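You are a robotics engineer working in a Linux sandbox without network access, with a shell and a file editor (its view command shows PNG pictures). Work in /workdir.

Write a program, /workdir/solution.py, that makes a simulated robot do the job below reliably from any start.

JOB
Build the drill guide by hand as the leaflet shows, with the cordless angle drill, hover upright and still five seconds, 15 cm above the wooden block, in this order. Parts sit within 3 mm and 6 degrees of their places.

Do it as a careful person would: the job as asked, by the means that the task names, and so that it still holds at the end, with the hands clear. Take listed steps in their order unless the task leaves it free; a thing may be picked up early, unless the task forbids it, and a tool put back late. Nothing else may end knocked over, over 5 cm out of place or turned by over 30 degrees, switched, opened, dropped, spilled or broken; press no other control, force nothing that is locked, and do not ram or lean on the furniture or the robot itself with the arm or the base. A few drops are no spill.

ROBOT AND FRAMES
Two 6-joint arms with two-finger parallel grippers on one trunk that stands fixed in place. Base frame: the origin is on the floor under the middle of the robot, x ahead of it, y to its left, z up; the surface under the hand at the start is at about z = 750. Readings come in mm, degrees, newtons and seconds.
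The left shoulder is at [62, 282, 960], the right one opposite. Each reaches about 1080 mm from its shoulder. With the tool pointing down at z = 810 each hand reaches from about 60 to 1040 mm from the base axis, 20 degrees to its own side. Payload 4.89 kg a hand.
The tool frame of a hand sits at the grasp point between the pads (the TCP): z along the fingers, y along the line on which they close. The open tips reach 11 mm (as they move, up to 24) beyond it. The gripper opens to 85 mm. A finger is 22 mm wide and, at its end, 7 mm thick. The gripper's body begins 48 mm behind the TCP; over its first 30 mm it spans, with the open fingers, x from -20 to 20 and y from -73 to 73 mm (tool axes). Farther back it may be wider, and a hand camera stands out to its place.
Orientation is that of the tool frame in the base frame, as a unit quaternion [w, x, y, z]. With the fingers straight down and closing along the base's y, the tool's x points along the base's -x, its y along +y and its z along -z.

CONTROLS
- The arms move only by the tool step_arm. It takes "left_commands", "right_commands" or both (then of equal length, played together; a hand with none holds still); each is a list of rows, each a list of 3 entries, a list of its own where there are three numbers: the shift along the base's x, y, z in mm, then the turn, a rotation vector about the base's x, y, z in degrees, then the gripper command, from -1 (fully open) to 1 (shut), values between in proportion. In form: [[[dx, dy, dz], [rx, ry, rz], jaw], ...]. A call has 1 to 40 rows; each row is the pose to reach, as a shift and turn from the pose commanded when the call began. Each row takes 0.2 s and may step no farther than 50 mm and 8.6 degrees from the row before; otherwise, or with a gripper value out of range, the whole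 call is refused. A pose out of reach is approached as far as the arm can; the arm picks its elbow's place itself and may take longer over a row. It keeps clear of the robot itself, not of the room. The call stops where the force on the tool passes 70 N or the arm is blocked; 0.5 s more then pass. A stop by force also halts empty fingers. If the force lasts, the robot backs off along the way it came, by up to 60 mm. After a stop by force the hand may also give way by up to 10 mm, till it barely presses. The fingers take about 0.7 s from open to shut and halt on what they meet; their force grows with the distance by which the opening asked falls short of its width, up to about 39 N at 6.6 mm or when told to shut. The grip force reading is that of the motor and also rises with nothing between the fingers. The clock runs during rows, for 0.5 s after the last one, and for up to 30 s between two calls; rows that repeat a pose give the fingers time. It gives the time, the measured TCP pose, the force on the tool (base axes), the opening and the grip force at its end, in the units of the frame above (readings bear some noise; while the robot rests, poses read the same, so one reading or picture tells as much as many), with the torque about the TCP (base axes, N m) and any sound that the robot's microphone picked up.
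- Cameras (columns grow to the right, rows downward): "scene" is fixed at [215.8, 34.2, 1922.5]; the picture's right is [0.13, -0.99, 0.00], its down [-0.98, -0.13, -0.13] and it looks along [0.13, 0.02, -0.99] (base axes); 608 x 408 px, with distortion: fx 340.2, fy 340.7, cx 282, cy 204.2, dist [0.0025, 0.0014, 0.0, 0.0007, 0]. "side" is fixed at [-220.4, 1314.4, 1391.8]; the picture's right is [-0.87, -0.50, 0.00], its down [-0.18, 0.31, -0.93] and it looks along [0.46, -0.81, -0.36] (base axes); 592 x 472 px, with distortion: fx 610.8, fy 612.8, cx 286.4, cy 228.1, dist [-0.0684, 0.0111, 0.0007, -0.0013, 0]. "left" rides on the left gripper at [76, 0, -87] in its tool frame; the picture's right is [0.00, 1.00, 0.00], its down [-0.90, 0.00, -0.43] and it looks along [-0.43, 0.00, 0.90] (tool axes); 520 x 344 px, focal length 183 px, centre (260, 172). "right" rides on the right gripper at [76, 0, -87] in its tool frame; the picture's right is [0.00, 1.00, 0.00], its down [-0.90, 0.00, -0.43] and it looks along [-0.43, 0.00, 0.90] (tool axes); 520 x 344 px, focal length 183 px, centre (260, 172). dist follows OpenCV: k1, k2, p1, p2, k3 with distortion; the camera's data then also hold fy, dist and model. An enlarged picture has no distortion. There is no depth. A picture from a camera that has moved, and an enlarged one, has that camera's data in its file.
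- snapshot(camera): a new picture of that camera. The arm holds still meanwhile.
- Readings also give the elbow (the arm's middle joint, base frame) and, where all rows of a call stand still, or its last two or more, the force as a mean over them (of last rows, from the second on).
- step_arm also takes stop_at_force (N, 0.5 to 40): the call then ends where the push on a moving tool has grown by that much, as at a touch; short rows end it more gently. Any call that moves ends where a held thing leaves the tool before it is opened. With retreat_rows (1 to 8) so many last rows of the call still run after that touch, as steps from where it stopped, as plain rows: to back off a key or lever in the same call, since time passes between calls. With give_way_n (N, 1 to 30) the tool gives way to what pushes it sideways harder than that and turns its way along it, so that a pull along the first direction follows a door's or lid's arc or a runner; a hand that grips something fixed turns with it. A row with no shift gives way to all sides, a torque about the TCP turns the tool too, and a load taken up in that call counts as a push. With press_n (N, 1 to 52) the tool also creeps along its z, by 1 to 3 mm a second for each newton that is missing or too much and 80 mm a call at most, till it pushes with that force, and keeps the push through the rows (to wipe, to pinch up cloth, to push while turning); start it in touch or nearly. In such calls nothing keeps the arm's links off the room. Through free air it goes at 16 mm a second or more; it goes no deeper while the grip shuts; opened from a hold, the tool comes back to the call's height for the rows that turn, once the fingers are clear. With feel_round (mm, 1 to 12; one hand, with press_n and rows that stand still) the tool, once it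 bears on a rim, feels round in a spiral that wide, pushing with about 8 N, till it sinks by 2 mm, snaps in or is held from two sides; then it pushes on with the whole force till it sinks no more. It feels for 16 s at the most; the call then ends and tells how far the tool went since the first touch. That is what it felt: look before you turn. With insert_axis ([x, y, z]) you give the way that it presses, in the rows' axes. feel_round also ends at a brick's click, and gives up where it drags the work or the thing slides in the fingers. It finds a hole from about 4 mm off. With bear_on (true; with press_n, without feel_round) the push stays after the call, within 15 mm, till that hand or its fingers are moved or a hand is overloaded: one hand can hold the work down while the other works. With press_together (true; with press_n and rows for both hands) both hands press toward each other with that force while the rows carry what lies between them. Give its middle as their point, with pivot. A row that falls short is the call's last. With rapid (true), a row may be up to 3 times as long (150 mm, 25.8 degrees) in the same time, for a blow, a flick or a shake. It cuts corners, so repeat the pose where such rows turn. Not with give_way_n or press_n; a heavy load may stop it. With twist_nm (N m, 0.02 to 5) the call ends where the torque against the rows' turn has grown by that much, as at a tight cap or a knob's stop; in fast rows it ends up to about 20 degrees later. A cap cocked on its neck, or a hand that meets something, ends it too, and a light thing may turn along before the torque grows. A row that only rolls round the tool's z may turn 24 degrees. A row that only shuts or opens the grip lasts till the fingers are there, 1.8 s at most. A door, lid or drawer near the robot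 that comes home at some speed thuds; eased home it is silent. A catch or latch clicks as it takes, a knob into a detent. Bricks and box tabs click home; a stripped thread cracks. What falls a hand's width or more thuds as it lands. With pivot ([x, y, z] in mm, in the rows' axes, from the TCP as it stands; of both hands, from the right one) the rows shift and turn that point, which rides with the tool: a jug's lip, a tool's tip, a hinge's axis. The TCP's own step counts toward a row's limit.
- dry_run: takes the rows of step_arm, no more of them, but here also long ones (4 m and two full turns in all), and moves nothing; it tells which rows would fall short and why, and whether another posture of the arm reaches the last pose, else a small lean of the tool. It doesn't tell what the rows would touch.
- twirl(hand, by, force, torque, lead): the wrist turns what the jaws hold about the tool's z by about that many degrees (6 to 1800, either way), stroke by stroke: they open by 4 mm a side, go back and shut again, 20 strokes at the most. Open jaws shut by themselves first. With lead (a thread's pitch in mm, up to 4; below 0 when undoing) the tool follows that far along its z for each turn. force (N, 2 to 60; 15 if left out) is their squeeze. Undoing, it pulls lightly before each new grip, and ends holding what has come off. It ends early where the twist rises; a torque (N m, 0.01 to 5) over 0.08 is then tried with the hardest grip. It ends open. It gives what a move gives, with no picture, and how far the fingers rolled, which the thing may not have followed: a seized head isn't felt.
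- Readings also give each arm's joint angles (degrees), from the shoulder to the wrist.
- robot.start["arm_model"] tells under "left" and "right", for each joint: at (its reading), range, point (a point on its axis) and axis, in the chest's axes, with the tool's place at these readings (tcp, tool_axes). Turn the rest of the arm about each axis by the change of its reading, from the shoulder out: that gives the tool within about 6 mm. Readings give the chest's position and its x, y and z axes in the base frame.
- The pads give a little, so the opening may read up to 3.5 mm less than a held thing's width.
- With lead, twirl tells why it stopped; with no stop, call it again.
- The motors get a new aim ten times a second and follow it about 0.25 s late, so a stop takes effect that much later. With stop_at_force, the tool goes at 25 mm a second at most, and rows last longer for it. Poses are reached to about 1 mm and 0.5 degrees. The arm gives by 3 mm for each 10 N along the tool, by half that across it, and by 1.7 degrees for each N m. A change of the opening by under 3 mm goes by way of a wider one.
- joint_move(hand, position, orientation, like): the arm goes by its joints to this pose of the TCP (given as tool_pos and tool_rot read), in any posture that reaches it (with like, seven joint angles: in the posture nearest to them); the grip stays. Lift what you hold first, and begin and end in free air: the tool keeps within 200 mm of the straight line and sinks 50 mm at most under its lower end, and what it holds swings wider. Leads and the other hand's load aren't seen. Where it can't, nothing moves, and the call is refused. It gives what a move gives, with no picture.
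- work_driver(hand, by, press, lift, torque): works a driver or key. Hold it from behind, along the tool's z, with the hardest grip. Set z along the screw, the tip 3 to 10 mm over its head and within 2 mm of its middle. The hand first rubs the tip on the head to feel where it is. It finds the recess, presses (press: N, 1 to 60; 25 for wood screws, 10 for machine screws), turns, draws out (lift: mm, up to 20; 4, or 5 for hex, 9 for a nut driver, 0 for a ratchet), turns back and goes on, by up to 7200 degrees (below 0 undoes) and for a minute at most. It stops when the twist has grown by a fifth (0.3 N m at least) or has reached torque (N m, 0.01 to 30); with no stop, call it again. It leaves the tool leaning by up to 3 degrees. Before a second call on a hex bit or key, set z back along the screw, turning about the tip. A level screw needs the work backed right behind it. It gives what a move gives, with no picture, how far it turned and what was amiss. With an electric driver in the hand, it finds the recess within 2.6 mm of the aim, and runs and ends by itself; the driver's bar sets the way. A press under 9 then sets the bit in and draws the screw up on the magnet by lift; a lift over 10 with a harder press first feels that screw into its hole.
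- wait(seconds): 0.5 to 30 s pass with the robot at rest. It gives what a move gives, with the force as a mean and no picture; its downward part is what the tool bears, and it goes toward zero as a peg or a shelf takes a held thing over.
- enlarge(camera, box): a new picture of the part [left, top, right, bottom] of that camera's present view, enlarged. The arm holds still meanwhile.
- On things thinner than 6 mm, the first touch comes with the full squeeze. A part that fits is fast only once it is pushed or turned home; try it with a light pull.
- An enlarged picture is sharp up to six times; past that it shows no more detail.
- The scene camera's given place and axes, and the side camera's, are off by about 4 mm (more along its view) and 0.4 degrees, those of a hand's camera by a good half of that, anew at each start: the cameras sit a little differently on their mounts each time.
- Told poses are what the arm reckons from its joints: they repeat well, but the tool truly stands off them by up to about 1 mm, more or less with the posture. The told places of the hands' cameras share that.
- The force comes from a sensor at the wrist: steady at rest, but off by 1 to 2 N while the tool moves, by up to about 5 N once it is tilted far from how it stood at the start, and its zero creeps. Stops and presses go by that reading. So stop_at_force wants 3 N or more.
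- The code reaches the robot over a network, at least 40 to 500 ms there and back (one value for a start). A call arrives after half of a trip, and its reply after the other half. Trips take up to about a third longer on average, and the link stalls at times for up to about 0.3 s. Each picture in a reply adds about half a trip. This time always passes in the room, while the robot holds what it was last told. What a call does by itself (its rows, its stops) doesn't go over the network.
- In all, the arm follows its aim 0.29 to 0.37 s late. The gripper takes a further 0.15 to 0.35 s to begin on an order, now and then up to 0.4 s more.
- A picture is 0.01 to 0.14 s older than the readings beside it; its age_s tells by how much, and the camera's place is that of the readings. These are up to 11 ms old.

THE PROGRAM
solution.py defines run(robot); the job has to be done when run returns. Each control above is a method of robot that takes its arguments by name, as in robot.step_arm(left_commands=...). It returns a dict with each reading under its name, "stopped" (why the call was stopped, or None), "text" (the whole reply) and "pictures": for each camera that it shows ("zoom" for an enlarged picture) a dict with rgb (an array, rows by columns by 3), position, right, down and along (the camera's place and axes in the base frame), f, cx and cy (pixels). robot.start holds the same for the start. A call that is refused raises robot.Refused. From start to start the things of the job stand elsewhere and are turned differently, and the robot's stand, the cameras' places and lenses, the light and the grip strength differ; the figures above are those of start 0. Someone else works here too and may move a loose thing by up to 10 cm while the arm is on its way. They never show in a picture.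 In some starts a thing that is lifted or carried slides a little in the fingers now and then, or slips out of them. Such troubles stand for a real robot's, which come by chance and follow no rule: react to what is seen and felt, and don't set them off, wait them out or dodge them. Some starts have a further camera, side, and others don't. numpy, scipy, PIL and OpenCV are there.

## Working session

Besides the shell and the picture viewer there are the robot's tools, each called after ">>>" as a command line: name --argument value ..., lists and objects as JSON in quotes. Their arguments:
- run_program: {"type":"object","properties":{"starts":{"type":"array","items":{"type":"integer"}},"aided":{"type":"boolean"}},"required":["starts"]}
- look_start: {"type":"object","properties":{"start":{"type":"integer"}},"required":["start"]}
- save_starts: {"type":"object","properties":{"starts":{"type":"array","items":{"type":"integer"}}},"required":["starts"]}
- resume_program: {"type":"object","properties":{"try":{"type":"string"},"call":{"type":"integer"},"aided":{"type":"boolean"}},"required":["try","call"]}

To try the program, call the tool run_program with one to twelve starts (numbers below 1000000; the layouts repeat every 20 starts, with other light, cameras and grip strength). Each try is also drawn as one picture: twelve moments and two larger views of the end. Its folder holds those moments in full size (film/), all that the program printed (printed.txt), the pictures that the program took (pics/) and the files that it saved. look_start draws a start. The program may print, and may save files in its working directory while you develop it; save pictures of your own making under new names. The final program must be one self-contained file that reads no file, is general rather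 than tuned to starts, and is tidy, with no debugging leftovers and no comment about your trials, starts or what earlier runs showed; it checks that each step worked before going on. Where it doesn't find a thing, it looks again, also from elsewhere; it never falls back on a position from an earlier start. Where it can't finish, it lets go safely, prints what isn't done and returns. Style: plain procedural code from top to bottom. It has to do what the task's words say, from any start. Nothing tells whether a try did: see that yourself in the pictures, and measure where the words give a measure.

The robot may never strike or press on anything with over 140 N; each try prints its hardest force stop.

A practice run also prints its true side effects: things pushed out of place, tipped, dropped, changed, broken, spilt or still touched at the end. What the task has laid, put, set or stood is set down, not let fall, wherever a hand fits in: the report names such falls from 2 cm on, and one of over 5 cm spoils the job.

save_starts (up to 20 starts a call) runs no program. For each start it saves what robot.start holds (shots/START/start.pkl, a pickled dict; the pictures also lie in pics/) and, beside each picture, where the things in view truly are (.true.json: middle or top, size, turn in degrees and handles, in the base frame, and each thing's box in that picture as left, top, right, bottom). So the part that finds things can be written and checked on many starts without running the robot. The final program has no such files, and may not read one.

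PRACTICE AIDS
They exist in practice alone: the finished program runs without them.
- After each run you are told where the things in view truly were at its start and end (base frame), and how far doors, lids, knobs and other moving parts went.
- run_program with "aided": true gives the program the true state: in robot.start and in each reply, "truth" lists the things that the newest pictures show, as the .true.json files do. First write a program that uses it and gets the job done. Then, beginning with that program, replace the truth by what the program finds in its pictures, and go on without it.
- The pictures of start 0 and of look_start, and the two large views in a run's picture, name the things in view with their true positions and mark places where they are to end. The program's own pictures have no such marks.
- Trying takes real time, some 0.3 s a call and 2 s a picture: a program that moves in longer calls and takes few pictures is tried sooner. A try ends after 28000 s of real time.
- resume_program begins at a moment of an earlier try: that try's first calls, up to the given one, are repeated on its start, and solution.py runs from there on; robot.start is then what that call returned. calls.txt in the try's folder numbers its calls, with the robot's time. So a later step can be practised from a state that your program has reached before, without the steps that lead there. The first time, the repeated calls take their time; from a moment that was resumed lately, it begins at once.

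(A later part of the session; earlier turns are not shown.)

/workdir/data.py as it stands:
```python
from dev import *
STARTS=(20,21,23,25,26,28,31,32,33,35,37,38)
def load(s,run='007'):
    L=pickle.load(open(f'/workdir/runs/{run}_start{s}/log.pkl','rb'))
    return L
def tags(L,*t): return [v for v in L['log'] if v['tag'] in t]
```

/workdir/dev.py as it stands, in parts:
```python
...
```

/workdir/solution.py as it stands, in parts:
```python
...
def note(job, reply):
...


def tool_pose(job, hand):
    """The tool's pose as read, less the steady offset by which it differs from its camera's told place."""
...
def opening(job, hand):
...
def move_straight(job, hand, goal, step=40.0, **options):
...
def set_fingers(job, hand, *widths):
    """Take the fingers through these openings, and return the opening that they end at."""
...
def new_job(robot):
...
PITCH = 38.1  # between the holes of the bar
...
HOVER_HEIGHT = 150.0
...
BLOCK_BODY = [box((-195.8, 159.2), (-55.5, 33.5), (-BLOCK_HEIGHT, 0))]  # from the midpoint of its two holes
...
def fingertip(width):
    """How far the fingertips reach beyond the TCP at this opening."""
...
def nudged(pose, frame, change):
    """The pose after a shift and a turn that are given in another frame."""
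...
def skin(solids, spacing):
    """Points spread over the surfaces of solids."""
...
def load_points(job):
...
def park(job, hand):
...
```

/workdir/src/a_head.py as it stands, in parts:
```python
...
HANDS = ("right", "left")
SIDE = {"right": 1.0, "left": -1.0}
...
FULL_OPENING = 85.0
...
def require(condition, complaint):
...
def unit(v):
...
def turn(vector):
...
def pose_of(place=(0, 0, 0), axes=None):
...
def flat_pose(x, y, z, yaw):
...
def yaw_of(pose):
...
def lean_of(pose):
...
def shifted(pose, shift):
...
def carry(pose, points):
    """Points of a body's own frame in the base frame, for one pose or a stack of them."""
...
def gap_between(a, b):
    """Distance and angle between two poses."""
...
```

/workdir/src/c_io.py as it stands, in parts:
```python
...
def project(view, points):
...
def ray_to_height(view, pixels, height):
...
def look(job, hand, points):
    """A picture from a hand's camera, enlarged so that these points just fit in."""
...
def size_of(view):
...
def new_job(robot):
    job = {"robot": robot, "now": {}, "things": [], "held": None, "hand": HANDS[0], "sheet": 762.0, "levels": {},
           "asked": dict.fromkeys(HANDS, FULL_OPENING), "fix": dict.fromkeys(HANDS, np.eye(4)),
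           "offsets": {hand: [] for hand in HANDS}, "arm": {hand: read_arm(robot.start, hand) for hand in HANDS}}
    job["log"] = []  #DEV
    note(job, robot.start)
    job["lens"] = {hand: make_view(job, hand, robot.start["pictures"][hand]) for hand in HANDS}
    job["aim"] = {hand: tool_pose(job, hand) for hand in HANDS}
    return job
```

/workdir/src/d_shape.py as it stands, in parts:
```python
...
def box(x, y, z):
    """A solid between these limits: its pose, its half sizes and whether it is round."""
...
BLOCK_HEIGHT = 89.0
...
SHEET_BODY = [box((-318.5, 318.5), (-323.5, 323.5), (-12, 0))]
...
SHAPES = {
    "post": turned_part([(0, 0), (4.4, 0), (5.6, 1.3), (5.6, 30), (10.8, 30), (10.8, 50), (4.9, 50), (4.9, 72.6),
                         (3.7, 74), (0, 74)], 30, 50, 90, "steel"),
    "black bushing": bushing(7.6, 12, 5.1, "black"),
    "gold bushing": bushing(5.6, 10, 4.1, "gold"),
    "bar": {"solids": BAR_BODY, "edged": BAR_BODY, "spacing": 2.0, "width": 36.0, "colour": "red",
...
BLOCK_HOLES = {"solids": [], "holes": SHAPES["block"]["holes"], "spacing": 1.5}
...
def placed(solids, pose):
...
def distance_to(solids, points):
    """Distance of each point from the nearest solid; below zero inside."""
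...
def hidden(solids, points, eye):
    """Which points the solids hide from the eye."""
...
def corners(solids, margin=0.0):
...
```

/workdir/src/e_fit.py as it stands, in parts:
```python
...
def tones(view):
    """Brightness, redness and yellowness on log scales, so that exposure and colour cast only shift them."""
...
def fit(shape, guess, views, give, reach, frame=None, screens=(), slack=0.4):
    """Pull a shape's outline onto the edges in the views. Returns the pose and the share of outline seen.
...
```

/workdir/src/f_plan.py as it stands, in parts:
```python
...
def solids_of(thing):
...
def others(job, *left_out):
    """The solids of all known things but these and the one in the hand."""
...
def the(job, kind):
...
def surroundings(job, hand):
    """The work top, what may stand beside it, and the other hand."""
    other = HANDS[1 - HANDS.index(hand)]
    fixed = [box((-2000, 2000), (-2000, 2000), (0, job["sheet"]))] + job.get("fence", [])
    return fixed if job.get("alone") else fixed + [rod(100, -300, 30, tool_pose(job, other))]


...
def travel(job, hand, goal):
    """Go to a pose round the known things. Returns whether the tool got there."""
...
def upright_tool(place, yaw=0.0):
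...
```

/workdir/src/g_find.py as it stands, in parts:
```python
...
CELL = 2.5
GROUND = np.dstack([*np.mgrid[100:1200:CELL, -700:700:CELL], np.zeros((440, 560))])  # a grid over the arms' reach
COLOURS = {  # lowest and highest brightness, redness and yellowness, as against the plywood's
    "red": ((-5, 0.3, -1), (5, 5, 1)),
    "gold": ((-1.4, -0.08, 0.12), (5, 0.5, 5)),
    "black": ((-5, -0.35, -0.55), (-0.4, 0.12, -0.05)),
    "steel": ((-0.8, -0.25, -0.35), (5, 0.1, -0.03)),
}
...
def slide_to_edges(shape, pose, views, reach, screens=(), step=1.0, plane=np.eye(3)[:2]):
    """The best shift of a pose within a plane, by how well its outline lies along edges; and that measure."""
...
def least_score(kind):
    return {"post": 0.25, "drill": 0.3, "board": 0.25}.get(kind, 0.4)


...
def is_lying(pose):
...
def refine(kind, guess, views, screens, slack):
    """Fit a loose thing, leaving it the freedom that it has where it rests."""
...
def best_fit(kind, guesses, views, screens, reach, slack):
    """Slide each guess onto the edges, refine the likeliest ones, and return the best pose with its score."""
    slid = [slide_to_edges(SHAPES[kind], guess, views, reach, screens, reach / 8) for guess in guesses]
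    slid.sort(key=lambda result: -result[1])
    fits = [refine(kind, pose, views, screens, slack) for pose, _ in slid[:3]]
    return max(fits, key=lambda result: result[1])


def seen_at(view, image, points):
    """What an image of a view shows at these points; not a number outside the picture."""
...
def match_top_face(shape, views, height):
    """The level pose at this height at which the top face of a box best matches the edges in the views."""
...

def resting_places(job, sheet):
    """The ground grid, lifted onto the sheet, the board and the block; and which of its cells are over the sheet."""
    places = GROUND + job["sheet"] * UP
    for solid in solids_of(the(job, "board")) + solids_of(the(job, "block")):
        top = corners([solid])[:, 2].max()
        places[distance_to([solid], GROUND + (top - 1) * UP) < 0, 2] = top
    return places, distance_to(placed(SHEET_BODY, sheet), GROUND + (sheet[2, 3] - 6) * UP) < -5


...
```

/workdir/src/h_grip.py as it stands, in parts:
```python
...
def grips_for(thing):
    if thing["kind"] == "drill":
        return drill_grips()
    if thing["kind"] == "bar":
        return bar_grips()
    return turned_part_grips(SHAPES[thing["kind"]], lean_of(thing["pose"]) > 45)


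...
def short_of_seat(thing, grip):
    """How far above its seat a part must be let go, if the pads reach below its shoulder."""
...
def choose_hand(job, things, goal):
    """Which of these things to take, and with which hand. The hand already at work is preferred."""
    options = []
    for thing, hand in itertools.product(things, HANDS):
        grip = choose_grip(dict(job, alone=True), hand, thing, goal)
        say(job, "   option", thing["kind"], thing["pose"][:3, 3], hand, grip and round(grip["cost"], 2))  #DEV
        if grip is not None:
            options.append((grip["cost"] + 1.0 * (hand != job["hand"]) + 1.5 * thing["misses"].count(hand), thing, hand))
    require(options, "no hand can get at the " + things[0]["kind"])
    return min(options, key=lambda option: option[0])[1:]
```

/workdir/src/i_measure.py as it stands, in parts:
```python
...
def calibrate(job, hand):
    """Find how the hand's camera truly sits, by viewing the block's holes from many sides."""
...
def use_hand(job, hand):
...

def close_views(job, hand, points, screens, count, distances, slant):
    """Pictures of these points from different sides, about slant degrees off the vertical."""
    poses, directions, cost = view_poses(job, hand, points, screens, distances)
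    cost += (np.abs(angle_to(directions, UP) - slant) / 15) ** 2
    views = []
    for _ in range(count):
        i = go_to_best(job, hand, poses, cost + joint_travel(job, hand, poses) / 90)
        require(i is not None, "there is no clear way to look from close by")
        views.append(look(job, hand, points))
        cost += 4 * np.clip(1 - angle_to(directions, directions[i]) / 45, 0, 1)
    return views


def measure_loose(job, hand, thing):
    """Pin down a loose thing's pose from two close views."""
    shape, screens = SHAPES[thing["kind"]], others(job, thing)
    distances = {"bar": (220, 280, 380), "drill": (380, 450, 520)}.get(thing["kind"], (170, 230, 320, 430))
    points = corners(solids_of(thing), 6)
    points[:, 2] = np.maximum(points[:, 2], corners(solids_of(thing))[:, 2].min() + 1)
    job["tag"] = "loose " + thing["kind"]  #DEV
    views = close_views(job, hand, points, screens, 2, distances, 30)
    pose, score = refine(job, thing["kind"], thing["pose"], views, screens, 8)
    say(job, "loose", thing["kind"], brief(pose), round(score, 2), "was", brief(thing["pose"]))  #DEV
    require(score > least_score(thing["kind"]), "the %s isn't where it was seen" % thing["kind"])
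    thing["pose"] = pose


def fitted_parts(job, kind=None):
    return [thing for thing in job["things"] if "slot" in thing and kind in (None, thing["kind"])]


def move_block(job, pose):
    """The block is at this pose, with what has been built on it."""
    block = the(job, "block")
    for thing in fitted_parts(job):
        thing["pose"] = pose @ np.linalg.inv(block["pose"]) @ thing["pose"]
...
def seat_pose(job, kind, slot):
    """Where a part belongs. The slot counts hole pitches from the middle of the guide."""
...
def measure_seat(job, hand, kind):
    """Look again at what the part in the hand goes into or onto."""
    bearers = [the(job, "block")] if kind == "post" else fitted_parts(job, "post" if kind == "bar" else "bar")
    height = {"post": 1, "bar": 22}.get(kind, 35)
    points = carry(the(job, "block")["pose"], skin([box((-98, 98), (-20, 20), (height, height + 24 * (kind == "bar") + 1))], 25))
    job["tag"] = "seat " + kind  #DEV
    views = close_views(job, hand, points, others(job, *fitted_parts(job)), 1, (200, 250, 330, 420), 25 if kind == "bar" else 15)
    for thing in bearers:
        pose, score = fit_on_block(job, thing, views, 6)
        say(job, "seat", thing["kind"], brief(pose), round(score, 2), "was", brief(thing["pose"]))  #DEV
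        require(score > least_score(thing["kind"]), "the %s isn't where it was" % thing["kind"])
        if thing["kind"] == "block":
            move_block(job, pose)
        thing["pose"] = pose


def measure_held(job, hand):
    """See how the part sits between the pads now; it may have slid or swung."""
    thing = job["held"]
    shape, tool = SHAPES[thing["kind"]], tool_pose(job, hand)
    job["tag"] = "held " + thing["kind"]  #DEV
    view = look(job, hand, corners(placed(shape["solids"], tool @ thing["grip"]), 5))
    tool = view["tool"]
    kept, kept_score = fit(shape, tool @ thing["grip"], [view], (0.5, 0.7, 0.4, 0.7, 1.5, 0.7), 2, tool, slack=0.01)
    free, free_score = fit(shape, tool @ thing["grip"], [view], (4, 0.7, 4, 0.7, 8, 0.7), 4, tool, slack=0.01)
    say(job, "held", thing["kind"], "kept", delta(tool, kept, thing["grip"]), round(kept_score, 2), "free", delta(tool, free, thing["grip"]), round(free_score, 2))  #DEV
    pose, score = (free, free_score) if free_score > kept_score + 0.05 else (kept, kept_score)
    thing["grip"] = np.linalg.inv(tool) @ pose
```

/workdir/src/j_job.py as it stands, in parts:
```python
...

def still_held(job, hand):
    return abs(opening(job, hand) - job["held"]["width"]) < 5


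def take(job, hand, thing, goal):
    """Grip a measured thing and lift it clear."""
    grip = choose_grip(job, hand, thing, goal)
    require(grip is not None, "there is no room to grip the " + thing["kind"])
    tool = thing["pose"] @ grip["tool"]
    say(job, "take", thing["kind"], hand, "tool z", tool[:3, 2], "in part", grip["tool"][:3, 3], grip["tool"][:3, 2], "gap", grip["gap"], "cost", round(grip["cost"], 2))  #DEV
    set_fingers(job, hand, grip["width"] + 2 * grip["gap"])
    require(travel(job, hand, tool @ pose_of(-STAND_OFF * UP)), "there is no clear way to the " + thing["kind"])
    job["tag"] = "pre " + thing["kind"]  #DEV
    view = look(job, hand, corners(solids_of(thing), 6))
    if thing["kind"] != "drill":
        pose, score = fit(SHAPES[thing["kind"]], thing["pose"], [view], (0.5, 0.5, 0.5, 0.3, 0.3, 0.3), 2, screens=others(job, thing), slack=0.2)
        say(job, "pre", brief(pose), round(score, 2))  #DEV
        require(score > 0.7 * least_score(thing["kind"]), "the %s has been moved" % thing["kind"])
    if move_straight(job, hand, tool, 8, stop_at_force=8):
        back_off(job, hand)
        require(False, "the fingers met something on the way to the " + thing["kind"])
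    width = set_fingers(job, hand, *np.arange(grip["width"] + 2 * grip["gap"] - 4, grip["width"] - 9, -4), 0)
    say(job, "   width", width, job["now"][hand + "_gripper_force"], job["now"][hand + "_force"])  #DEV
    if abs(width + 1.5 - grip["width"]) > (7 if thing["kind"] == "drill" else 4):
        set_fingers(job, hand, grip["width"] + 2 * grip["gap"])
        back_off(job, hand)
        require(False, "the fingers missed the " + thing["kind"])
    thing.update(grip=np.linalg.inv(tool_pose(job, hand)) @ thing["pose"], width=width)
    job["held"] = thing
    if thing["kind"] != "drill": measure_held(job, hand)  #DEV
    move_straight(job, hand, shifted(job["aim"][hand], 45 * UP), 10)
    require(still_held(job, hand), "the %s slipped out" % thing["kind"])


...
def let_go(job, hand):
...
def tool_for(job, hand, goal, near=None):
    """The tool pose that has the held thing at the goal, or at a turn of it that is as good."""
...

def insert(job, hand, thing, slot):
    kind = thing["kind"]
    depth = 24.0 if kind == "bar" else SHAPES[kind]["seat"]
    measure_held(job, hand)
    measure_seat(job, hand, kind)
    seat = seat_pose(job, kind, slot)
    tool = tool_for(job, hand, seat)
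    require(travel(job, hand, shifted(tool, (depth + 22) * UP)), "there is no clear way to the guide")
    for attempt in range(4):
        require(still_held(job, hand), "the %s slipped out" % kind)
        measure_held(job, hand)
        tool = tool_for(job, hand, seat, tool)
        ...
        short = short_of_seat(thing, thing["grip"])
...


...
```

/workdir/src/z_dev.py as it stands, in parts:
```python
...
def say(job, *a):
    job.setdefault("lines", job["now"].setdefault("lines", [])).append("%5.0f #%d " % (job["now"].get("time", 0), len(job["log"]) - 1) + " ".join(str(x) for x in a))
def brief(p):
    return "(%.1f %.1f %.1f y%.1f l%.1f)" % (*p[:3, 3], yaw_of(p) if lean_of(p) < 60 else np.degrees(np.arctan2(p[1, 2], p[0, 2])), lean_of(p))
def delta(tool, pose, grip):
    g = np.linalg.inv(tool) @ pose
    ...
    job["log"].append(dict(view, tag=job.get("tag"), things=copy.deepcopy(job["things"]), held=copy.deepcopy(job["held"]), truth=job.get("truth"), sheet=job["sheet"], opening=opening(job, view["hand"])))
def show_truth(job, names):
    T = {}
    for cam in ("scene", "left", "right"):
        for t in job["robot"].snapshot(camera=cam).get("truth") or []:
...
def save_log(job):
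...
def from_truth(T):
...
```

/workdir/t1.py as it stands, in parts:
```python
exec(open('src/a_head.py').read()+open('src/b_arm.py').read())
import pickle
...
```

```bash
cd /workdir && python3 - <<'E'
s=open('src/g_find.py').read()
s=s[:s.index('def resting_places')]+'''def inside_sheet(job, points):
    """How far inside the rim of the plywood sheet these points are, seen from above."""
    return (SHEET_BODY[0][1][:2] - np.abs(carry(np.linalg.inv(job["plywood"]), points)[..., :2])).min(-1)


def fence_round(plywood):
    """Room for whatever stands at the sheet's rim or beyond it, on the sides that face away from the robot."""
    sides = [plywood @ flat_pose(0, 0, 0, spin) @ pose_of((320, 0, 0)) for spin in range(0, 360, 90)]
    room = [box((-45, 35), (-320, 320), (0, 75)), box((35, 400), (-320, 320), (0, 255))]
    return [solid for side in sides if side[:2, 0] @ unit(plywood[:2, 3]) > -0.45 for solid in placed(room, side)]


def resting_places(job):
    """The ground grid, lifted onto the sheet, the board and the block."""
    places = GROUND + job["sheet"] * UP
    for solid in solids_of(the(job, "board")) + solids_of(the(job, "block")):
        top = corners([solid])[:, 2].max()
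        places[distance_to([solid], GROUND + (top - 1) * UP) < 0, 2] = top
    return places


def coloured_spots(job, views, colour, heights, size, screens):
    """Where the views agree on patches of this colour and size, best first: resting place and direction of each."""
    (low, high), places = COLOURS[colour], resting_places(job)
    inside = inside_sheet(job, places)
    merit = np.zeros(inside.shape)
    for height in heights:
        points = places[inside > 0] + height * UP
        shades = np.array([seen_at(view, tones(view), points) for view in views])
        shades -= np.nanmedian(shades, axis=1, keepdims=True)
        likeness = np.clip(np.minimum(shades - low, high - shades) / (0.25, 0.1, 0.07), 0, 1).prod(-1)
        likely = np.flatnonzero((likeness > 0.2).any(0))
        for view, row in zip(views, likeness):
            behind = ray_to_height(view, project(view, points[likely]), job["sheet"])
            covered = hidden(screens + view["screens"], points[likely], view["pose"][:3, 3])
            row[likely[covered | (inside_sheet(job, behind) < 8)]] = np.nan
        layer = np.zeros(inside.shape)
        layer[inside > 0] = (np.nansum(likeness, axis=0) / (np.isfinite(likeness).sum(0) + 0.7)) ** 2
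        merit = np.maximum(merit, ndimage.gaussian_filter(layer, size / CELL / 4) * np.clip(inside / 90, 0, 1))
    spots = []
    while len(spots) < 5 and merit.max() > 0.03:
        peak = np.unravel_index(merit.argmax(), merit.shape)
        labels = ndimage.label(merit > 0.6 * merit[peak])[0]
        patch = places[labels == labels[peak]]
        (xx, xy), (_, yy) = np.cov(patch[:, :2].T, ddof=0)
        spots.append({"peak": places[peak], "middle": patch.mean(0), "yaw": np.degrees(np.arctan2(2 * xy, xx - yy)) / 2})
        spots[-1]["merit"] = merit[peak].round(2)  #DEV
        merit[np.linalg.norm(GROUND - GROUND[peak], axis=-1) < size] = 0
    return spots


def overview(job):
    """Wide views of the work top from four places, which change from one survey to the next."""
    middle = np.r_[job["plywood"][:2, 3], job["sheet"]]
    ahead, aside = ((0, 0), (0, 0), (110, 90), (0, 0), (110, -90))[job["surveys"] % 5]
    job["surveys"] += 1
    area, views = middle + corners([box((-385, 385), (-400, 400), (0, 1))]), []
    job["tag"] = "wide"  #DEV
    for x, y, pitch in ((-250, 230, -15), (40 + ahead, 180, 7 + ahead / 10)):
        for hand in sorted(HANDS, key=lambda hand: hand != job["hand"]):
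            tool = upright_tool(middle + (x, aside - SIDE[hand] * y, 530))
            tool[:3, :3] = turn((SIDE[hand] * 8, pitch, 0)) @ tool[:3, :3]
            if travel(job, hand, tool):
                views.append(look(job, hand, area))
    require(len(views) >= 2, "the hands can't get over the work top")
    return views


def add_thing(job, kind, pose, score):
    say(job, "  found", kind, brief(pose), round(score, 2))  #DEV
    require(score > least_score(kind), "the %s wasn't found" % kind)
    job["things"] = [thing for thing in job["things"] if thing["kind"] != kind or "profile" in SHAPES[kind]]
    job["things"].append({"kind": kind, "pose": pose})


def find_block(job, views):
    """Its holes tell which way round it lies. Once they are filled, it is taken to have turned the lesser way."""
    guesses = match_top_face(SHAPES["block"], views, job["sheet"] + BLOCK_HEIGHT)
    if fitted_parts(job):
        before = the(job, "block")["pose"]
        pose = min(guesses, key=lambda guess: gap_between(guess, before)[1])
        if (np.array(gap_between(pose, before)) > (6, 3)).any():
            say(job, "  block moved", brief(pose), brief(before))  #DEV
            move_block(job, pose)
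        return
    slid = max((slide_to_edges(BLOCK_HOLES, guess, views, 8) for guess in guesses), key=lambda result: result[1])[0]
    pose = fit(BLOCK_HOLES, slid, views, (4, 4, 0.1, 0.01, 0.01, 3), 4, slack=2.5)[0]
    add_thing(job, "block", pose, refine("block", pose, views, [], 2.5)[1])


def find_large_things(job, views):
    job["plywood"] = match_top_face(SHAPES["sheet"], views, job["sheet"])[0]
    job["fence"] = fence_round(job["plywood"])
    find_block(job, views)
    add_thing(job, "board", *best_fit("board", match_top_face(SHAPES["board"], views, job["sheet"]), views, [], 8, 2.5))
    guesses = [flat_pose(*spot["middle"][:2], job["sheet"], yaw)
               for spot in coloured_spots(job, views, "black", (45,), 70, [])[:1] for yaw in range(0, 360, 8)]
    add_thing(job, "drill", *best_fit("drill", guesses, views, [], 32, 2.5))
    if not fitted_parts(job, "bar"):
        guesses = [flat_pose(*spot["middle"][:2], job["sheet"] + height, spot["yaw"]) @ pose_of(axes=turn((0, pitch, 0)) @ turn((roll, 0, 0)))
                   for spot in coloured_spots(job, views, "red", (15,), 30, [])[:1]
                   for height, pitch, roll in itertools.product((8, 15, 23), (-7, 0, 7), (-38, -20, 0, 20, 38))]
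        add_thing(job, "bar", *best_fit("bar", guesses, views, [], 16, 2.5))


def stances(shape, place):
    """The ways in which a turned part can rest with its thick part over this place."""
    thick = pose_of(-(shape["seat"] + shape["head"]) / 2 * UP)
    lying = [pose_of(place + (shape["width"] / 2 + 0.5) * UP, turn((0, 0, yaw)) @ turn((0, shape["lies at"], 0))) @ thick
             for yaw in range(0, 360, 15)]
    return [pose_of(place), pose_of(place + shape["length"] * UP, turn((0, 180, 0)))] + lying


def find_turned_parts(job, views, kind):
    """Pick out likely spots by colour, then tell by its outline whether a part is there and how it rests."""
    shape, wanted = SHAPES[kind], [step[0] for step in STEPS].count(kind)
    screens = [(pose, half + 3, is_round) for pose, half, is_round in others(job)]
    heights = shape["width"] / 2, (shape["seat"] + shape["head"]) / 2
    for spot in coloured_spots(job, views, shape["colour"], heights, shape["width"], screens):
        found = [thing for thing in job["things"] if thing["kind"] == kind]
        if len(found) < wanted and distance_to(others(job), spot["peak"] + np.outer(heights, UP)).min() > 3:
            job["tag"] = "spot " + kind  #DEV
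            close = [look(job, hand, spot["peak"] + corners([box((-50, 50), (-50, 50), (0, 75))])) for hand in HANDS]
            pose, score = best_fit(kind, stances(shape, spot["peak"]), close, others(job), 10, 0.7)
            say(job, "  spot", kind, spot["peak"], spot["merit"], brief(pose), round(score, 2))  #DEV
            if score > least_score(kind) and distance_to(others(job), carry(pose, heights[1] * UP)) > 5:
                add_thing(job, kind, pose, score)


def survey(job):
    """Find all that isn't fitted yet."""
    views = overview(job)
    find_large_things(job, views)
    job["things"] = [thing for thing in job["things"] if "slot" in thing or "profile" not in SHAPES[thing["kind"]]]
    for kind in ("black bushing", "gold bushing", "post"):
        find_turned_parts(job, views, kind)


'''
s=s.replace('''    return max(fits, key=lambda result: result[1])''','''    return max(fits, key=lambda result: result[1], default=(None, 0.0))''')
s=s.replace('"drill": 0.3, "board": 0.25}','"drill": 0.3, "board": 0.25, "block": 0.3}')
open('src/g_find.py','w').write(s)

s=open('src/a_head.py').read()
s=s.replace('''UP = np''','''STEPS = (("post", 2), ("post", -2), ("bar", 0), ("black bushing", 0), ("gold bushing", 1), ("gold bushing", -1))
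UP = np''',1)
open('src/a_head.py','w').write(s)
s=open('src/c_io.py').read()
s=s.replace('''"levels": {},
''','''"levels": {},
           "plywood": pose_of((580, 0, 762)), "fence": [], "surveys": 0, "failed": [], "hovered": False,
''')
open('src/c_io.py','w').write(s)
s=open('src/f_plan.py').read()
s=s.replace('job.get("fence", [])','job["fence"]')
open('src/f_plan.py','w').write(s)
s=open('src/z_dev.py').read()
s=s.replace('def brief(p):\n','def brief(p):\n    if p is None: return "None"\n')
open('src/z_dev.py','w').write(s)
E
cat > t8.py <<'E'
from data import *
import dev,sys
for s in [int(a) for a in sys.argv[1:]] or STARTS:
    L=load(s); V=tags(L,'wide'); T=from_truth(L['first_truth']); t0=time.time()
    job={'sheet':762.,'things':[],'held':None,'now':{},'log':[]}
    dev.overview=lambda job:V
    def lk(job,h,pts):
        c=[v for v in tags(L,'tile') if v['hand']==h]
        return min(c,key=lambda v:(np.abs(project(v,pts.mean(0))-size_of(v)/2)-size_of(v)/2).max())
    dev.look=lk
    survey(job)
    print(s,'%.0fs'%(time.time()-t0),[l.split(']')[1].split()[0]+'/'+l.split()[-1] for l in job['now']['lines'] if 'spot' in l],[l.split()[-1] for l in job['now']['lines'][:4]])
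    out=[]
    for th in job['things']:
        kind,p=th['kind'],th['pose']
        c=carry(p,UP*SHAPES[kind].get('length',0)/2)
        tt=[t for t in T if t['kind']==kind]
        ref=lambda t: np.array(t['t']['centre']) if 'length' in SHAPES[kind] else t['pose'][:3,3]
        if tt:
            t=min(tt,key=lambda t:np.linalg.norm(ref(t)-c))
            out.append('%s %.0f/%.0f'%(kind[:5],np.linalg.norm(c-ref(t)),lean_of(p)-t['t']['tilt']))
    print('    ',', '.join(out))
E
(python3 t8.py 20 21 23 25 26 28 > v/o1.txt &  python3 t8.py 31 32 33 35 37 38 > v/o2.txt; wait); cat v/o1.txt v/o2.txt
```

```text
31 13s ['0.32/0.63', '0.52/0.56', '0.44/0.31', '0.32/0.17', '0.09/0.22', '0.05/0.12', '0.45/0.3', '0.44/0.33'] ['0.5', '0.43', '0.42', '0.71']
     block 1/0, drill 3/0, bar 2/1, black 1/0, gold  1/0, post 4/0, post 4/0
32 11s ['0.38/0.66', '0.47/0.65', '0.46/0.55', '0.28/0.4', '0.27/0.47'] ['0.53', '0.51', '0.51', '0.62']
     block 3/0, drill 2/0, bar 4/1, black 3/0, gold  2/0, gold  2/0, post 2/0, post 3/0
33 13s ['0.37/0.33', '0.11/0.24', '0.1/0.32', '0.1/0.21', '0.09/0.31', '0.5/0.31', '0.46/0.27', '0.07/0.26', '0.06/0.2', '0.05/0.1', '0.37/0.22', '0.32/0.27', '0.09/0.12', '0.08/0.26', '0.07/0.31'] ['0.46', '0.38', '0.44', '0.44']
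     block 2/0, board 6/0, drill 5/0, bar 1/-1, post 0/0
35 10s ['0.53/0.58', '0.5/0.63', '0.4/0.6', '0.43/0.47', '0.38/0.5'] ['0.59', '0.48', '0.5', '0.7']
     block 2/0, board 4/0, drill 2/0, bar 2/-1, black 1/0, gold  2/0, gold  2/0, post 2/0, post 1/0
37 10s ['0.36/0.47', '0.55/0.45', '0.47/0.39', '0.14/0.02', '0.14/0.0', '0.12/0.0', '0.29/0.27', '0.28/0.27'] ['0.3', '0.44', '0.44', '0.65']
     block 3/0, board 3/0, drill 2/0, bar 2/-0, black 4/0, gold  2/0, post 2/0, post 3/0
38 9s ['0.33/0.63', '0.6/0.57', '0.42/0.58', '0.51/0.44', '0.48/0.46'] ['0.48', '0.39', '0.48', '0.74']
     block 2/0, drill 4/0, bar 3/1, black 3/0, gold  4/0, gold  3/0, post 2/0, post 2/0Traceback (most recent call last):
  File "/workdir/t8.py", line 11, in <module>
    survey(job)
    ~~~~~~^^^^^
  File "/workdir/src/g_find.py", line 241, in survey
    find_large_things(job, views)
    ~~~~~~~~~~~~~~~~~^^^^^^^^^^^^
  File "/workdir/src/g_find.py", line 211, in find_large_things
    add_thing(job, "bar", *best_fit("bar", guesses, views, [], 16, 2.5))
    ~~~~~~~~~^^^^^^^^^^^^^^^^^^^^^^^^^^^^^^^^^^^^^^^^^^^^^^^^^^^^^^^^^^^
  File "/workdir/src/g_find.py", line 179, in add_thing
    require(score > least_score(kind), "the %s wasn't found" % kind)
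    ~~~~~~~^^^^^^^^^^^^^^^^^^^^^^^^^^^^^^^^^^^^^^^^^^^^^^^^^^^^^^^^^
  File "/workdir/src/a_head.py", line 24, in require
    raise RuntimeError(complaint)
RuntimeError: the bar wasn't found
```

```bash
cd /workdir && cat > t9.py <<'E'
from data import *
import dev,sys
for s in (20,21,23,25,26,28):
    L=load(s); V=tags(L,'wide'); T=from_truth(L['first_truth']); t0=time.time()
    job={'sheet':762.,'things':[],'held':None,'now':{},'log':[]}
    try: find_large_things(job,V)
    except RuntimeError as e: print(e)
    print(job['now']['lines'][-1],brief(job['plywood']))
    print(coloured_spots(job, V, "red", (15,), 30, [])[:2],[t['t'] for t in T if t['kind']=='bar'])
E
python3 t9.py
```

```text
the bar wasn't found
    0 #-1   found bar (336.8 -158.5 778.2 y62.6 l4.9) 0.39 (582.5 -10.0 762.0 y90.0 l0.0)
[{'peak': array([ 350.  , -132.5 ,  768.02]), 'middle': array([ 343.63, -148.42,  768.38]), 'yaw': np.float64(65.58770455649027), 'merit': np.float64(0.72)}, {'peak': array([ 342.5 , -162.5 ,  768.02]), 'middle': array([ 327.06, -183.3 ,  765.17]), 'yaw': np.float64(64.4619168881523), 'merit': np.float64(0.63)}] [{'name': 'guide bar', 'centre': [323.0, -183.0, 779.0], 'size': [190.0, 36.0, 14.0], 'yaw': 63.0, 'tilt': 6, 'foot_top_z': [762.0, 795.0]}]
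    0 #-1   found bar (318.4 108.0 776.1 y77.7 l26.7) 0.65 (582.5 42.5 762.0 y90.0 l0.0)
[{'peak': array([342.5, 182.5, 762. ]), 'middle': array([327.68, 124.07, 763.25]), 'yaw': np.float64(79.50272129011434), 'merit': np.float64(0.62)}, {'peak': array([337.5, 152.5, 762. ]), 'middle': array([322.26,  97.72, 763.73]), 'yaw': np.float64(80.00283376403465), 'merit': np.float64(0.57)}] [{'name': 'guide bar', 'centre': [319.0, 108.0, 777.0], 'size': [190.0, 36.0, 14.0], 'yaw': -102.0, 'tilt': 28, 'foot_top_z': [762.0, 791.0]}]
    0 #-1   found bar (298.8 -133.2 775.0 y-83.6 l5.7) 0.66 (580.0 -160.0 762.0 y90.0 l0.0)
[{'peak': array([ 315.  , -207.5 ,  768.02]), 'middle': array([ 306.24, -147.77,  763.34]), 'yaw': np.float64(-84.38074469122894), 'merit': np.float64(0.43)}, {'peak': array([ 312.5, -177.5,  762. ]), 'middle': array([ 303.26, -120.77,  762.85]), 'yaw': np.float64(-84.40154259642054), 'merit': np.float64(0.41)}] [{'name': 'guide bar', 'centre': [302.0, -132.0, 773.0], 'size': [190.0, 36.0, 14.0], 'yaw': -84.0, 'tilt': 7, 'foot_top_z': [762.0, 783.0]}]
    0 #-1   found bar (372.3 21.2 778.0 y37.9 l26.0) 0.65 (685.0 -67.5 762.0 y44.0 l0.0)
[{'peak': array([435. ,  62.5, 762. ]), 'middle': array([386.15,  24.74, 762.91]), 'yaw': np.float64(38.752176424323935), 'merit': np.float64(0.41)}, {'peak': array([412.5,  42.5, 762. ]), 'middle': array([364.48,   7.54, 762.42]), 'yaw': np.float64(38.329047679277096), 'merit': np.float64(0.37)}] [{'name': 'guide bar', 'centre': [374.0, 22.0, 776.0], 'size': [190.0, 36.0, 14.0], 'yaw': -142.0, 'tilt': 27, 'foot_top_z': [762.0, 791.0]}]
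    0 #-1   found bar (336.1 5.9 780.2 y-62.4 l26.8) 0.47 (580.0 35.0 762.0 y90.0 l0.0)
[{'peak': array([347.5 , -12.5 , 768.02]), 'middle': array([341.21,   2.54, 767.93]), 'yaw': np.float64(-65.82392058172256), 'merit': np.float64(0.71)}, {'peak': array([340.  ,  17.5 , 768.02]), 'middle': array([324.78,  37.72, 766.83]), 'yaw': np.float64(-65.74083635648518), 'merit': np.float64(0.62)}] [{'name': 'guide bar', 'centre': [320.0, 44.0, 781.0], 'size': [190.0, 36.0, 14.0], 'yaw': 118.0, 'tilt': 28, 'foot_top_z': [762.0, 801.0]}]
    0 #-1   found bar (274.9 -312.8 772.8 y-76.2 l8.4) 0.45 (532.5 -110.0 762.0 y90.0 l0.0)
[{'peak': array([ 290. , -347.5,  762. ]), 'middle': array([ 279.88, -310.65,  763.03]), 'yaw': np.float64(-79.98715522531663), 'merit': np.float64(0.6)}, {'peak': array([ 285. , -317.5,  762. ]), 'middle': array([ 273.23, -278.19,  763.69]), 'yaw': np.float64(-80.4490320973753), 'merit': np.float64(0.53)}] [{'name': 'guide bar', 'centre': [266.0, -275.0, 775.0], 'size': [190.0, 36.0, 14.0], 'yaw': 104.0, 'tilt': 8, 'foot_top_z': [762.0, 787.0]}]
```

```bash
cd /workdir && python3 - <<'E'
s=open('src/g_find.py').read()
a=s.index('def coloured_spots'); b=s.index('def overview')
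s=s[:a]+'''def colour_map(job, views, colour, points, screens):
    """How well the views agree that these points have the colour. Grey and black count only against the sheet."""
    (low, high), rows = COLOURS[colour], []
    for view in views:
        shade = seen_at(view, tones(view), points)
        shade -= np.nanmedian(shade[inside_sheet(job, points) > 40], axis=0)
        likeness = np.clip(np.minimum(shade - low, high - shade) / (0.25, 0.1, 0.07), 0, 1).prod(-1)
        likely = np.flatnonzero(likeness > 0)
        if colour in ("steel", "black"):
            behind = ray_to_height(view, project(view, points[likely]), job["sheet"])
            likeness[likely[inside_sheet(job, behind) < 8]] = np.nan
        rows.append(likeness)
    likely = np.flatnonzero(np.nansum(rows, axis=0) > 0.2)
    for view, likeness in zip(views, rows):
        likeness[likely[hidden(screens + view["screens"], points[likely], view["pose"][:3, 3])]] = np.nan
    return (np.nansum(rows, axis=0) / (np.isfinite(rows).sum(0) + 0.7)) ** 2


def coloured_spots(job, views, colour, heights, size, screens):
    """Patches of this colour and size at these heights above their resting places, the likeliest first."""
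    places = resting_places(job)
    inside = inside_sheet(job, places)
    layers = np.zeros((len(heights), *inside.shape))
    layers[:, inside > -60] = [colour_map(job, views, colour, places[inside > -60] + h * UP, screens) for h in heights]
    patches = ndimage.gaussian_filter(layers, (0, size / CELL / 4, size / CELL / 4)).max(0)
    merit, spots = patches * np.clip(inside / 100, 0.2, 1), []
    while len(spots) < 5 and merit.max() > 0.04:
        peak = np.unravel_index(merit.argmax(), merit.shape)
        labels = ndimage.label(patches > 0.45 * patches[peak])[0]
        patch = places[labels == labels[peak], :2]
        (xx, xy), (_, yy) = np.cov(patch.T, ddof=0)
        spots.append({"peak": places[peak], "merit": merit[peak], "middle": patch.mean(0),
                      "yaw": np.degrees(np.arctan2(2 * xy, xx - yy)) / 2})
        merit[np.linalg.norm(GROUND - GROUND[peak], axis=-1) < size] = 0
    return spots


'''+s[b:]
s=s.replace('require(score > least_score(kind), "the %s wasn','require(score > 0.15, "the %s wasn')
s=s.replace('if score > least_score(kind) and distance_to','if score > max(0.15, 0.04 / spot["merit"]) and distance_to')
s=s.replace('spot["merit"], brief','spot["merit"].round(2), brief')
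s=s.replace('"drill": 0.3, "board": 0.25, "block": 0.3}','"drill": 0.3}')
open('src/g_find.py','w').write(s)
E
(python3 t8.py 20 21 23 25 26 28 > v/o1.txt &  python3 t8.py 31 32 33 35 37 38 > v/o2.txt; wait); cat v/o1.txt v/o2.txt
```

```text
20 12s ['0.41/0.34', '0.51/0.3', '0.45/0.32', '0.38/0.32', '0.36/0.21'] ['0.53', '0.4', '0.5', '0.54']
     block 1/0, drill 3/0, bar 3/-2, black 5/0, gold  4/0, gold  5/0, post 5/-2, post 174/89
21 11s ['0.39/0.62', '0.54/0.44', '0.51/0.46', '0.21/0.37', '0.16/0.35', '0.16/0.32'] ['0.55', '0.5', '0.49', '0.65']
     block 1/0, board 1/0, drill 2/0, bar 1/-1, black 1/0, gold  3/0, gold  0/0, post 0/180, post 3/180
23 11s ['0.49/0.46', '0.59/0.51', '0.43/0.51', '0.46/0.52', '0.36/0.37'] ['0.55', '0.41', '0.45', '0.66']
     block 2/0, drill 2/0, bar 4/-1, black 3/0, gold  2/0, gold  2/0, post 3/0, post 2/0
25 11s ['0.3/0.51', '0.51/0.23', '0.43/0.37', '0.52/0.27', '0.47/0.34'] ['0.57', '0.52', '0.47', '0.65']
     block 2/0, board 5/0, drill 3/0, bar 3/-1, black 2/0, gold  5/0, gold  3/0, post 4/0, post 5/0
26 11s ['0.48/0.62', '0.62/0.42', '0.58/0.55', '0.57/0.32', '0.47/0.33'] ['0.47', '0.49', '0.48', '0.67']
     block 5/0, board 5/0, drill 2/0, bar 4/-1, black 4/0, gold  3/0, gold  4/0, post 6/1, post 5/0
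28 10s ['0.4/0.59', '0.45/0.57', '0.41/0.56', '0.47/0.43', '0.44/0.41'] ['0.55', '0.5', '0.55', '0.72']
     block 1/0, board 1/0, drill 1/0, bar 1/0, black 1/0, gold  0/0, gold  1/0, post 0/0, post 1/0
31 12s ['0.32/0.63', '0.52/0.56', '0.44/0.31', '0.47/0.3', '0.46/0.33'] ['0.5', '0.43', '0.42', '0.71']
     block 1/0, drill 3/0, bar 2/1, black 1/0, gold  1/0, gold  5/-2, post 4/0, post 4/0
32 11s ['0.38/0.66', '0.47/0.65', '0.46/0.55', '0.32/0.4', '0.3/0.47'] ['0.53', '0.51', '0.49', '0.62']
     block 3/0, drill 2/0, bar 4/1, black 3/0, gold  2/0, gold  2/0, post 2/0, post 3/0
33 11s ['0.38/0.33', '0.5/0.31', '0.46/0.27', '0.4/0.22', '0.35/0.27'] ['0.46', '0.38', '0.44', '0.43']
     block 2/0, board 6/0, drill 5/0, bar 8/-2, black 10/0, gold  1/0, gold  1/0, post 3/180, post 0/0
35 11s ['0.54/0.58', '0.5/0.63', '0.4/0.6', '0.45/0.47', '0.42/0.5'] ['0.59', '0.48', '0.5', '0.7']
     block 2/0, board 4/0, drill 2/0, bar 2/-1, black 1/0, gold  2/0, gold  2/0, post 2/0, post 1/0
37 11s ['0.36/0.47', '0.55/0.45', '0.46/0.39', '0.32/0.27', '0.32/0.27'] ['0.3', '0.44', '0.44', '0.65']
     block 3/0, board 3/0, drill 2/0, bar 2/-0, black 4/0, gold  2/0, gold  2/0, post 3/0, post 2/0
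38 11s ['0.33/0.63', '0.59/0.57', '0.42/0.58', '0.53/0.44', '0.5/0.46'] ['0.48', '0.39', '0.48', '0.74']
     block 2/0, drill 4/0, bar 3/1, black 3/0, gold  4/0, gold  3/0, post 2/0, post 2/0
```

```bash
cd /workdir && python3 - <<'E'
s=open('src/g_find.py').read()
s=s.replace('merit[np.linalg.norm(GROUND - GROUND[peak], axis=-1) < size] = 0','merit[(labels == labels[peak]) | (np.linalg.norm(GROUND - GROUND[peak], axis=-1) < size)] = 0')
s=s.replace('''             for yaw in range(0, 360, 15)]''','''             for yaw in range(0, 360, 10)]''').replace('slid[:3]','slid[:4]')
s=s.replace('''def find_turned_parts''','''def around(place):
    """The room that a turned part may take up at this resting place."""
    return place + corners([box((-45, 45), (-45, 45), (1, 20)), box((-18, 18), (-18, 18), (1, 78))])


def find_turned_parts''')
s=s.replace('spot["peak"] + corners([box((-50, 50), (-50, 50), (0, 75))])','around(spot["peak"])')
s=s.replace('''                add_thing(job, kind, pose, score)
''','''                job["things"].append({"kind": kind, "pose": pose, "rests at": spot["peak"][2]})
''')
s=s.replace('''    job["things"] = [thing for thing in job["things"] if thing["kind"] != kind or "profile" in SHAPES[kind]]
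    job["things"].append({"kind": kind, "pose": pose})
''','''    job["things"] = [thing for thing in job["things"] if thing["kind"] != kind] + [{"kind": kind, "pose": pose}]
''')
open('src/g_find.py','w').write(s)

s=open('src/h_grip.py').read()
s=s.replace('1.5 * thing["misses"].count(hand)','0.8 * job["failed"].count((thing["kind"], hand))')
s=s.replace('lean_of(thing["pose"]) > 45','is_lying(thing["pose"])')
open('src/h_grip.py','w').write(s)

s=open('src/i_measure.py').read()
a=s.index('def measure_loose'); b=s.index('def fitted_parts')
s=s[:a]+'''def measure_loose(job, hand, thing):
    """Pin down a loose thing's pose from two close views."""
    kind, shape, screens = thing["kind"], SHAPES[thing["kind"]], others(job, thing)
    if "profile" in shape:
        place = np.r_[carry(thing["pose"], (shape["seat"] + shape["head"]) / 2 * UP)[:2], thing["rests at"]]
        points, guesses, distances = skin(solids_of(thing), 20), stances(shape, place), (170, 230, 320, 430)
        area = around(place)
    else:
        area = points = corners(solids_of(thing), 6)
        points[:, 2] = np.maximum(points[:, 2], thing["pose"][2, 3] + 1)
        slides = (-PITCH, 0, PITCH) if kind == "bar" else (0,)
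        guesses = [thing["pose"] @ pose_of((slide, 0, 0)) for slide in slides]
        distances = (220, 280, 380) if kind == "bar" else (380, 450, 520)
    job["tag"] = "loose " + kind  #DEV
    views = close_views(job, hand, points, area, screens, 2, distances, 30)
    pose, score = best_fit(kind, guesses, views, screens, 8, 0.4)
    say(job, "loose", kind, brief(pose), round(score, 2), "was", brief(thing["pose"]))  #DEV
    require(score > least_score(kind), "the %s isn't where it was seen" % kind)
    thing["pose"] = pose


'''+s[b:]
s=s.replace('def close_views(job, hand, points, screens,','def close_views(job, hand, points, area, screens,').replace('views.append(look(job, hand, points))','views.append(look(job, hand, area))')
s=s.replace('"""Pictures of these points from different sides, about slant degrees off the vertical."""','"""Pictures of an area from different sides, about slant degrees off the vertical, with these points in sight."""')
s=s.replace('close_views(job, hand, points, others(','close_views(job, hand, points, points, others(')
a=s.index('def measure_held')
s=s[:a]+'''def measure_held(job, hand):
    """See how the thing sits between the pads now; it may have slid or swung."""
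    thing = job["held"]
    shape = SHAPES[thing["kind"]]
    require(still_held(job, hand), "the %s slipped out" % thing["kind"])
    job["tag"] = "held " + thing["kind"]  #DEV
    view = look(job, hand, corners(placed(shape["solids"], tool_pose(job, hand) @ thing["grip"]), 8))
    tool = view["tool"]
    pads = tool @ pose_of((fingertip(thing["width"]) - 8) * UP)
    kept, kept_score = fit(shape, tool @ thing["grip"], [view], (0.5, 0.7, 0.4, 0.7, 1.5, 0.7), 2, pads, slack=0.01)
    swung = [slide_to_edges(shape, nudged(kept, pads, (0, 0, 0, 0, swing, 0)), [view], 10, plane=tool[:3, ::2].T)
             for swing in range(-24, 25, 4)]
    start = max(swung, key=lambda result: result[1])[0]
    free, free_score = max((fit(shape, guess, [view], (4, 0.7, 4, 0.7, 8, 0.7), 3, pads, slack=0.01)
                            for guess in (kept, start)), key=lambda result: result[1])
    say(job, "held", thing["kind"], "kept", delta(tool, kept, thing["grip"]), round(kept_score, 2), "free", delta(tool, free, thing["grip"]), round(free_score, 2))  #DEV
    thing["grip"] = np.linalg.inv(tool) @ (free if free_score > kept_score + 0.06 else kept)


def still_held(job, hand):
    return abs(opening(job, hand) - job["held"]["width"]) < 5


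def sits_in_place(job, thing, views):
    pose, score = fit(SHAPES[thing["kind"]], thing["pose"], views, (1.5, 1.5, 1, 1, 1, 0.5), 2.5, screens=others(job, thing))
    distance, angle = gap_between(pose, thing["pose"])
    say(job, "sits", thing["kind"], pose[:3, 3] - thing["pose"][:3, 3], round(angle, 1), round(score, 2))  #DEV
    return score > 0.6 * least_score(thing["kind"]) and distance < 3 and angle < 6


def inspect_guide(job):
    """Look the guide over from two sides. Parts that aren't in their places count as loose again."""
    points = np.concatenate([skin(solids_of(thing), 20) for thing in fitted_parts(job)])
    points = points[points[:, 2] > the(job, "block")["pose"][2, 3] + 1]
    job["tag"] = "inspect"  #DEV
    views = close_views(job, job["hand"], points, points.mean(0) + 1.2 * (points - points.mean(0)),
                        others(job, *fitted_parts(job)), 2, (220, 280, 360), 40)
    amiss = [thing for thing in fitted_parts(job) if not sits_in_place(job, thing, views)]
    for thing in amiss:
        thing["doubts"] = thing.get("doubts", 0) + 1
        if thing["doubts"] > 1:
            del thing["slot"]
    require(not amiss, "not in its place: " + ", ".join(thing["kind"] for thing in amiss))


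'''
open('src/i_measure.py','w').write(s)

s=open('src/j_job.py').read()
a=s.index('def still_held'); b=s.index('def take')
s=s[:a]+s[b:]
s=s.replace('''    if thing["kind"] != "drill":
        pose, score = fit(SHAPES[thing["kind"]], thing["pose"], [view], (0.5, 0.5, 0.5, 0.3, 0.3, 0.3), 2, screens=others(job, thing), slack=0.2)
        say(job, "pre", brief(pose), round(score, 2))  #DEV
        require(score > 0.7 * least_score(thing["kind"]), "the %s has been moved" % thing["kind"])
''','''    pose, score = fit(SHAPES[thing["kind"]], thing["pose"], [view], (0.5, 0.5, 0.5, 0.3, 0.3, 0.3), 2, screens=others(job, thing), slack=0.2)
    say(job, "pre", brief(pose), round(score, 2))  #DEV
    require(score > 0.7 * least_score(thing["kind"]) or thing["kind"] == "drill", "the %s has been moved" % thing["kind"])
''')
s=s.replace('''    if thing["kind"] != "drill": measure_held(job, hand)  #DEV
''','''    measure_held(job, hand)
''')
a=s.index('def insert')
s=s[:a]+'''def lower_to_touch(job, hand, tool, force):
    """Go down to this pose and a little beyond, till the held thing bears on something. Returns whether it does."""
    before = job["now"][hand + "_force"][2]
    stopped = move_straight(job, hand, shifted(tool, -3 * UP), 4, stop_at_force=force)
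    say(job, "   down: miss", tool_pose(job, hand)[:3, 3] - tool[:3, 3], job["now"][hand + "_force"], "before", before)  #DEV
    return bool(stopped) or job["now"][hand + "_force"][2] - before > 2.5


def feel_for_hole(job, hand):
    reply = note(job, job["robot"].step_arm(**{hand + "_commands": [[[0, 0, 0], [0, 0, 0], 1.0]] * 3},
                                            press_n=8, feel_round=4, insert_axis=[0, 0, -1]))
    say(job, "   feel:", reply["stopped"], reply["text"][:300].replace("\\n", " | "))  #DEV
    job["aim"][hand] = tool_pose(job, hand)


def insert(job, hand, thing, slot):
    kind = thing["kind"]
    depth = 24.0 if kind == "bar" else SHAPES[kind]["seat"]
    measure_held(job, hand)
    measure_seat(job, hand, kind)
    seat = seat_pose(job, kind, slot)
    tool = tool_for(job, hand, seat)
    require(travel(job, hand, shifted(tool, (depth + 22) * UP)), "the %s didn't get to the guide" % kind)
    for attempt in range(4):
        measure_held(job, hand)
        tool = tool_for(job, hand, seat, tool)
        move_straight(job, hand, shifted(tool, (depth + 4) * UP), 8)
        say(job, "   above: miss", tool_pose(job, hand)[:3, 3] - tool[:3, 3] - (depth + 4) * UP, "short", round(short_of_seat(thing, thing["grip"]), 1))  #DEV
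        end = shifted(tool, short_of_seat(thing, thing["grip"]) * UP)
        require(lower_to_touch(job, hand, end, 10), "nothing was felt under the " + kind)
        if attempt and tool_pose(job, hand)[2, 3] - end[2, 3] > 2:
            feel_for_hole(job, hand)
        if tool_pose(job, hand)[2, 3] - end[2, 3] < 2:
            break
        move_straight(job, hand, shifted(job["aim"][hand], (tool[2, 3] + depth + 15 - job["aim"][hand][2, 3]) * UP), 6)
    else:
        require(False, "the %s doesn't go in" % kind)
    let_go(job, hand)
    thing.update(pose=seat, slot=slot)
    job["tag"] = "after " + kind  #DEV
    if not sits_in_place(job, thing, [look(job, hand, corners(solids_of(thing), 8))]):
        inspect_guide(job)


def fetch(job, things, goal):
    """Take one of these things with the hand that can best bring it to the goal."""
    thing, hand = choose_hand(job, things, goal)
    job["failed"].append((thing["kind"], hand))
    use_hand(job, hand)
    measure_loose(job, hand, thing)
    take(job, hand, thing, goal)
    return thing, hand


def fit_part(job, kind, slot):
    loose = [thing for thing in job["things"] if thing["kind"] == kind and "slot" not in thing]
    require(loose, "no loose %s was found" % kind)
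    thing, hand = fetch(job, loose, seat_pose(job, kind, slot))
    insert(job, hand, thing, slot)
    job.update(failed=[], hovered=False)


def put_back(job, hand):
    """Set the held thing down where it was taken from or, with no way there, straight below."""
    thing = job["held"]
    tool = thing["pose"] @ np.linalg.inv(thing["grip"])
    if not travel(job, hand, shifted(tool, 45 * UP)):
        lowest = carry(job["aim"][hand], load_points(job))[:, 2].min()
        tool = shifted(job["aim"][hand], (job["sheet"] - lowest) * UP)
    if still_held(job, hand):
        lower_to_touch(job, hand, shifted(tool, -8 * UP), 8)
        let_go(job, hand)


def hover_pose(job):
    middle = carry(the(job, "block")["pose"], BLOCK_BODY[0][0][:3, 3])
    return flat_pose(*middle[:2], job["sheet"] + BLOCK_HEIGHT + HOVER_HEIGHT, yaw_of(the(job, "drill")["pose"]))


def hover_drill(job):
    drill, hand = fetch(job, [the(job, "drill")], hover_pose(job))
    say(job, "   force", job["now"][hand + "_force"], job["now"][hand + "_torque"], tool_pose(job, hand)[:3, 3] - (drill["pose"] @ np.linalg.inv(drill["grip"]))[:3, 3])  #DEV
    measure_held(job, hand)
    tool = tool_for(job, hand, hover_pose(job))
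    require(travel(job, hand, tool), "the drill didn't get over the block")
    say(job, "   hover", brief(tool_pose(job, hand) @ drill["grip"]), tool_pose(job, hand)[:3, 3] - tool[:3, 3], job["now"][hand + "_force"], opening(job, hand))  #DEV
    show_truth(job, ("angle drill", "trigger", "switch", "battery", "block"))  #DEV
    note(job, job["robot"].wait(seconds=7))
    measure_held(job, hand)
    job["hovered"] = True
    put_back(job, hand)


def steps_left(job):
    done = [(thing["kind"], thing["slot"]) for thing in fitted_parts(job)]
    return [step for step in STEPS if step not in done]


def carry_on(job):
    """Look at how things stand, and do what is left of the job."""
    if len(job["levels"]) < len(HANDS):
        find_large_things(job, overview(job))
    for hand in HANDS:
        if hand not in job["levels"]:
            use_hand(job, hand)
            job["tag"] = "cal"  #DEV
            calibrate(job, hand)
    survey(job)
    show_truth(job, ("post", "guide bar", "bushing", "block", "angle drill"))  #DEV
    for kind, slot in steps_left(job):
        fit_part(job, kind, slot)
    inspect_guide(job)
    if not job["hovered"]:
        hover_drill(job)


def free_hand(job):
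    """After a mishap: rise clear, and put back what is still held."""
    hand = job["hand"]
    if job["aim"][hand][2, 3] < job["sheet"] + 200:
        move_straight(job, hand, shifted(job["aim"][hand], 50 * UP), 10, stop_at_force=15)
    if job["held"] is not None and still_held(job, hand):
        put_back(job, hand)
    job["held"] = None
    set_fingers(job, hand, FULL_OPENING)


def run(robot):
    job = new_job(robot)
    try:  #DEV
        work(job)  #DEV
    finally:  #DEV
        save_log(job)  #DEV
def work(job, robot=None):  #DEV
    robot = job["robot"]  #DEV
    for _ in range(ATTEMPTS):
        try:
            carry_on(job)
            break
        except (RuntimeError, robot.Refused) as trouble:
            print("Trouble:", trouble)
            say(job, "TROUBLE", trouble)  #DEV
            free_hand(job)
    else:
        print("Not done:", ", ".join(["fit the " + kind for kind, _ in steps_left(job)] + ["hover the drill"]))
    for hand in HANDS:
        park(job, hand)


'''
open('src/j_job.py','w').write(s)
s=open('src/a_head.py').read()
s=s.replace('UP = np','ATTEMPTS = 4\nUP = np',1)
open('src/a_head.py','w').write(s)
s=open('src/z_dev.py').read()
s=s.replace('''def show_truth(job, names):
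''','''def show_truth(job, names):
    if not job["robot"].start.get("truth"): return
''')
open('src/z_dev.py','w').write(s)
E
./build.sh; python3 -m pyflakes solution.py 2>&1 | head
```

```text
1494 solution.py
python3.13: No module named pyflakes
```

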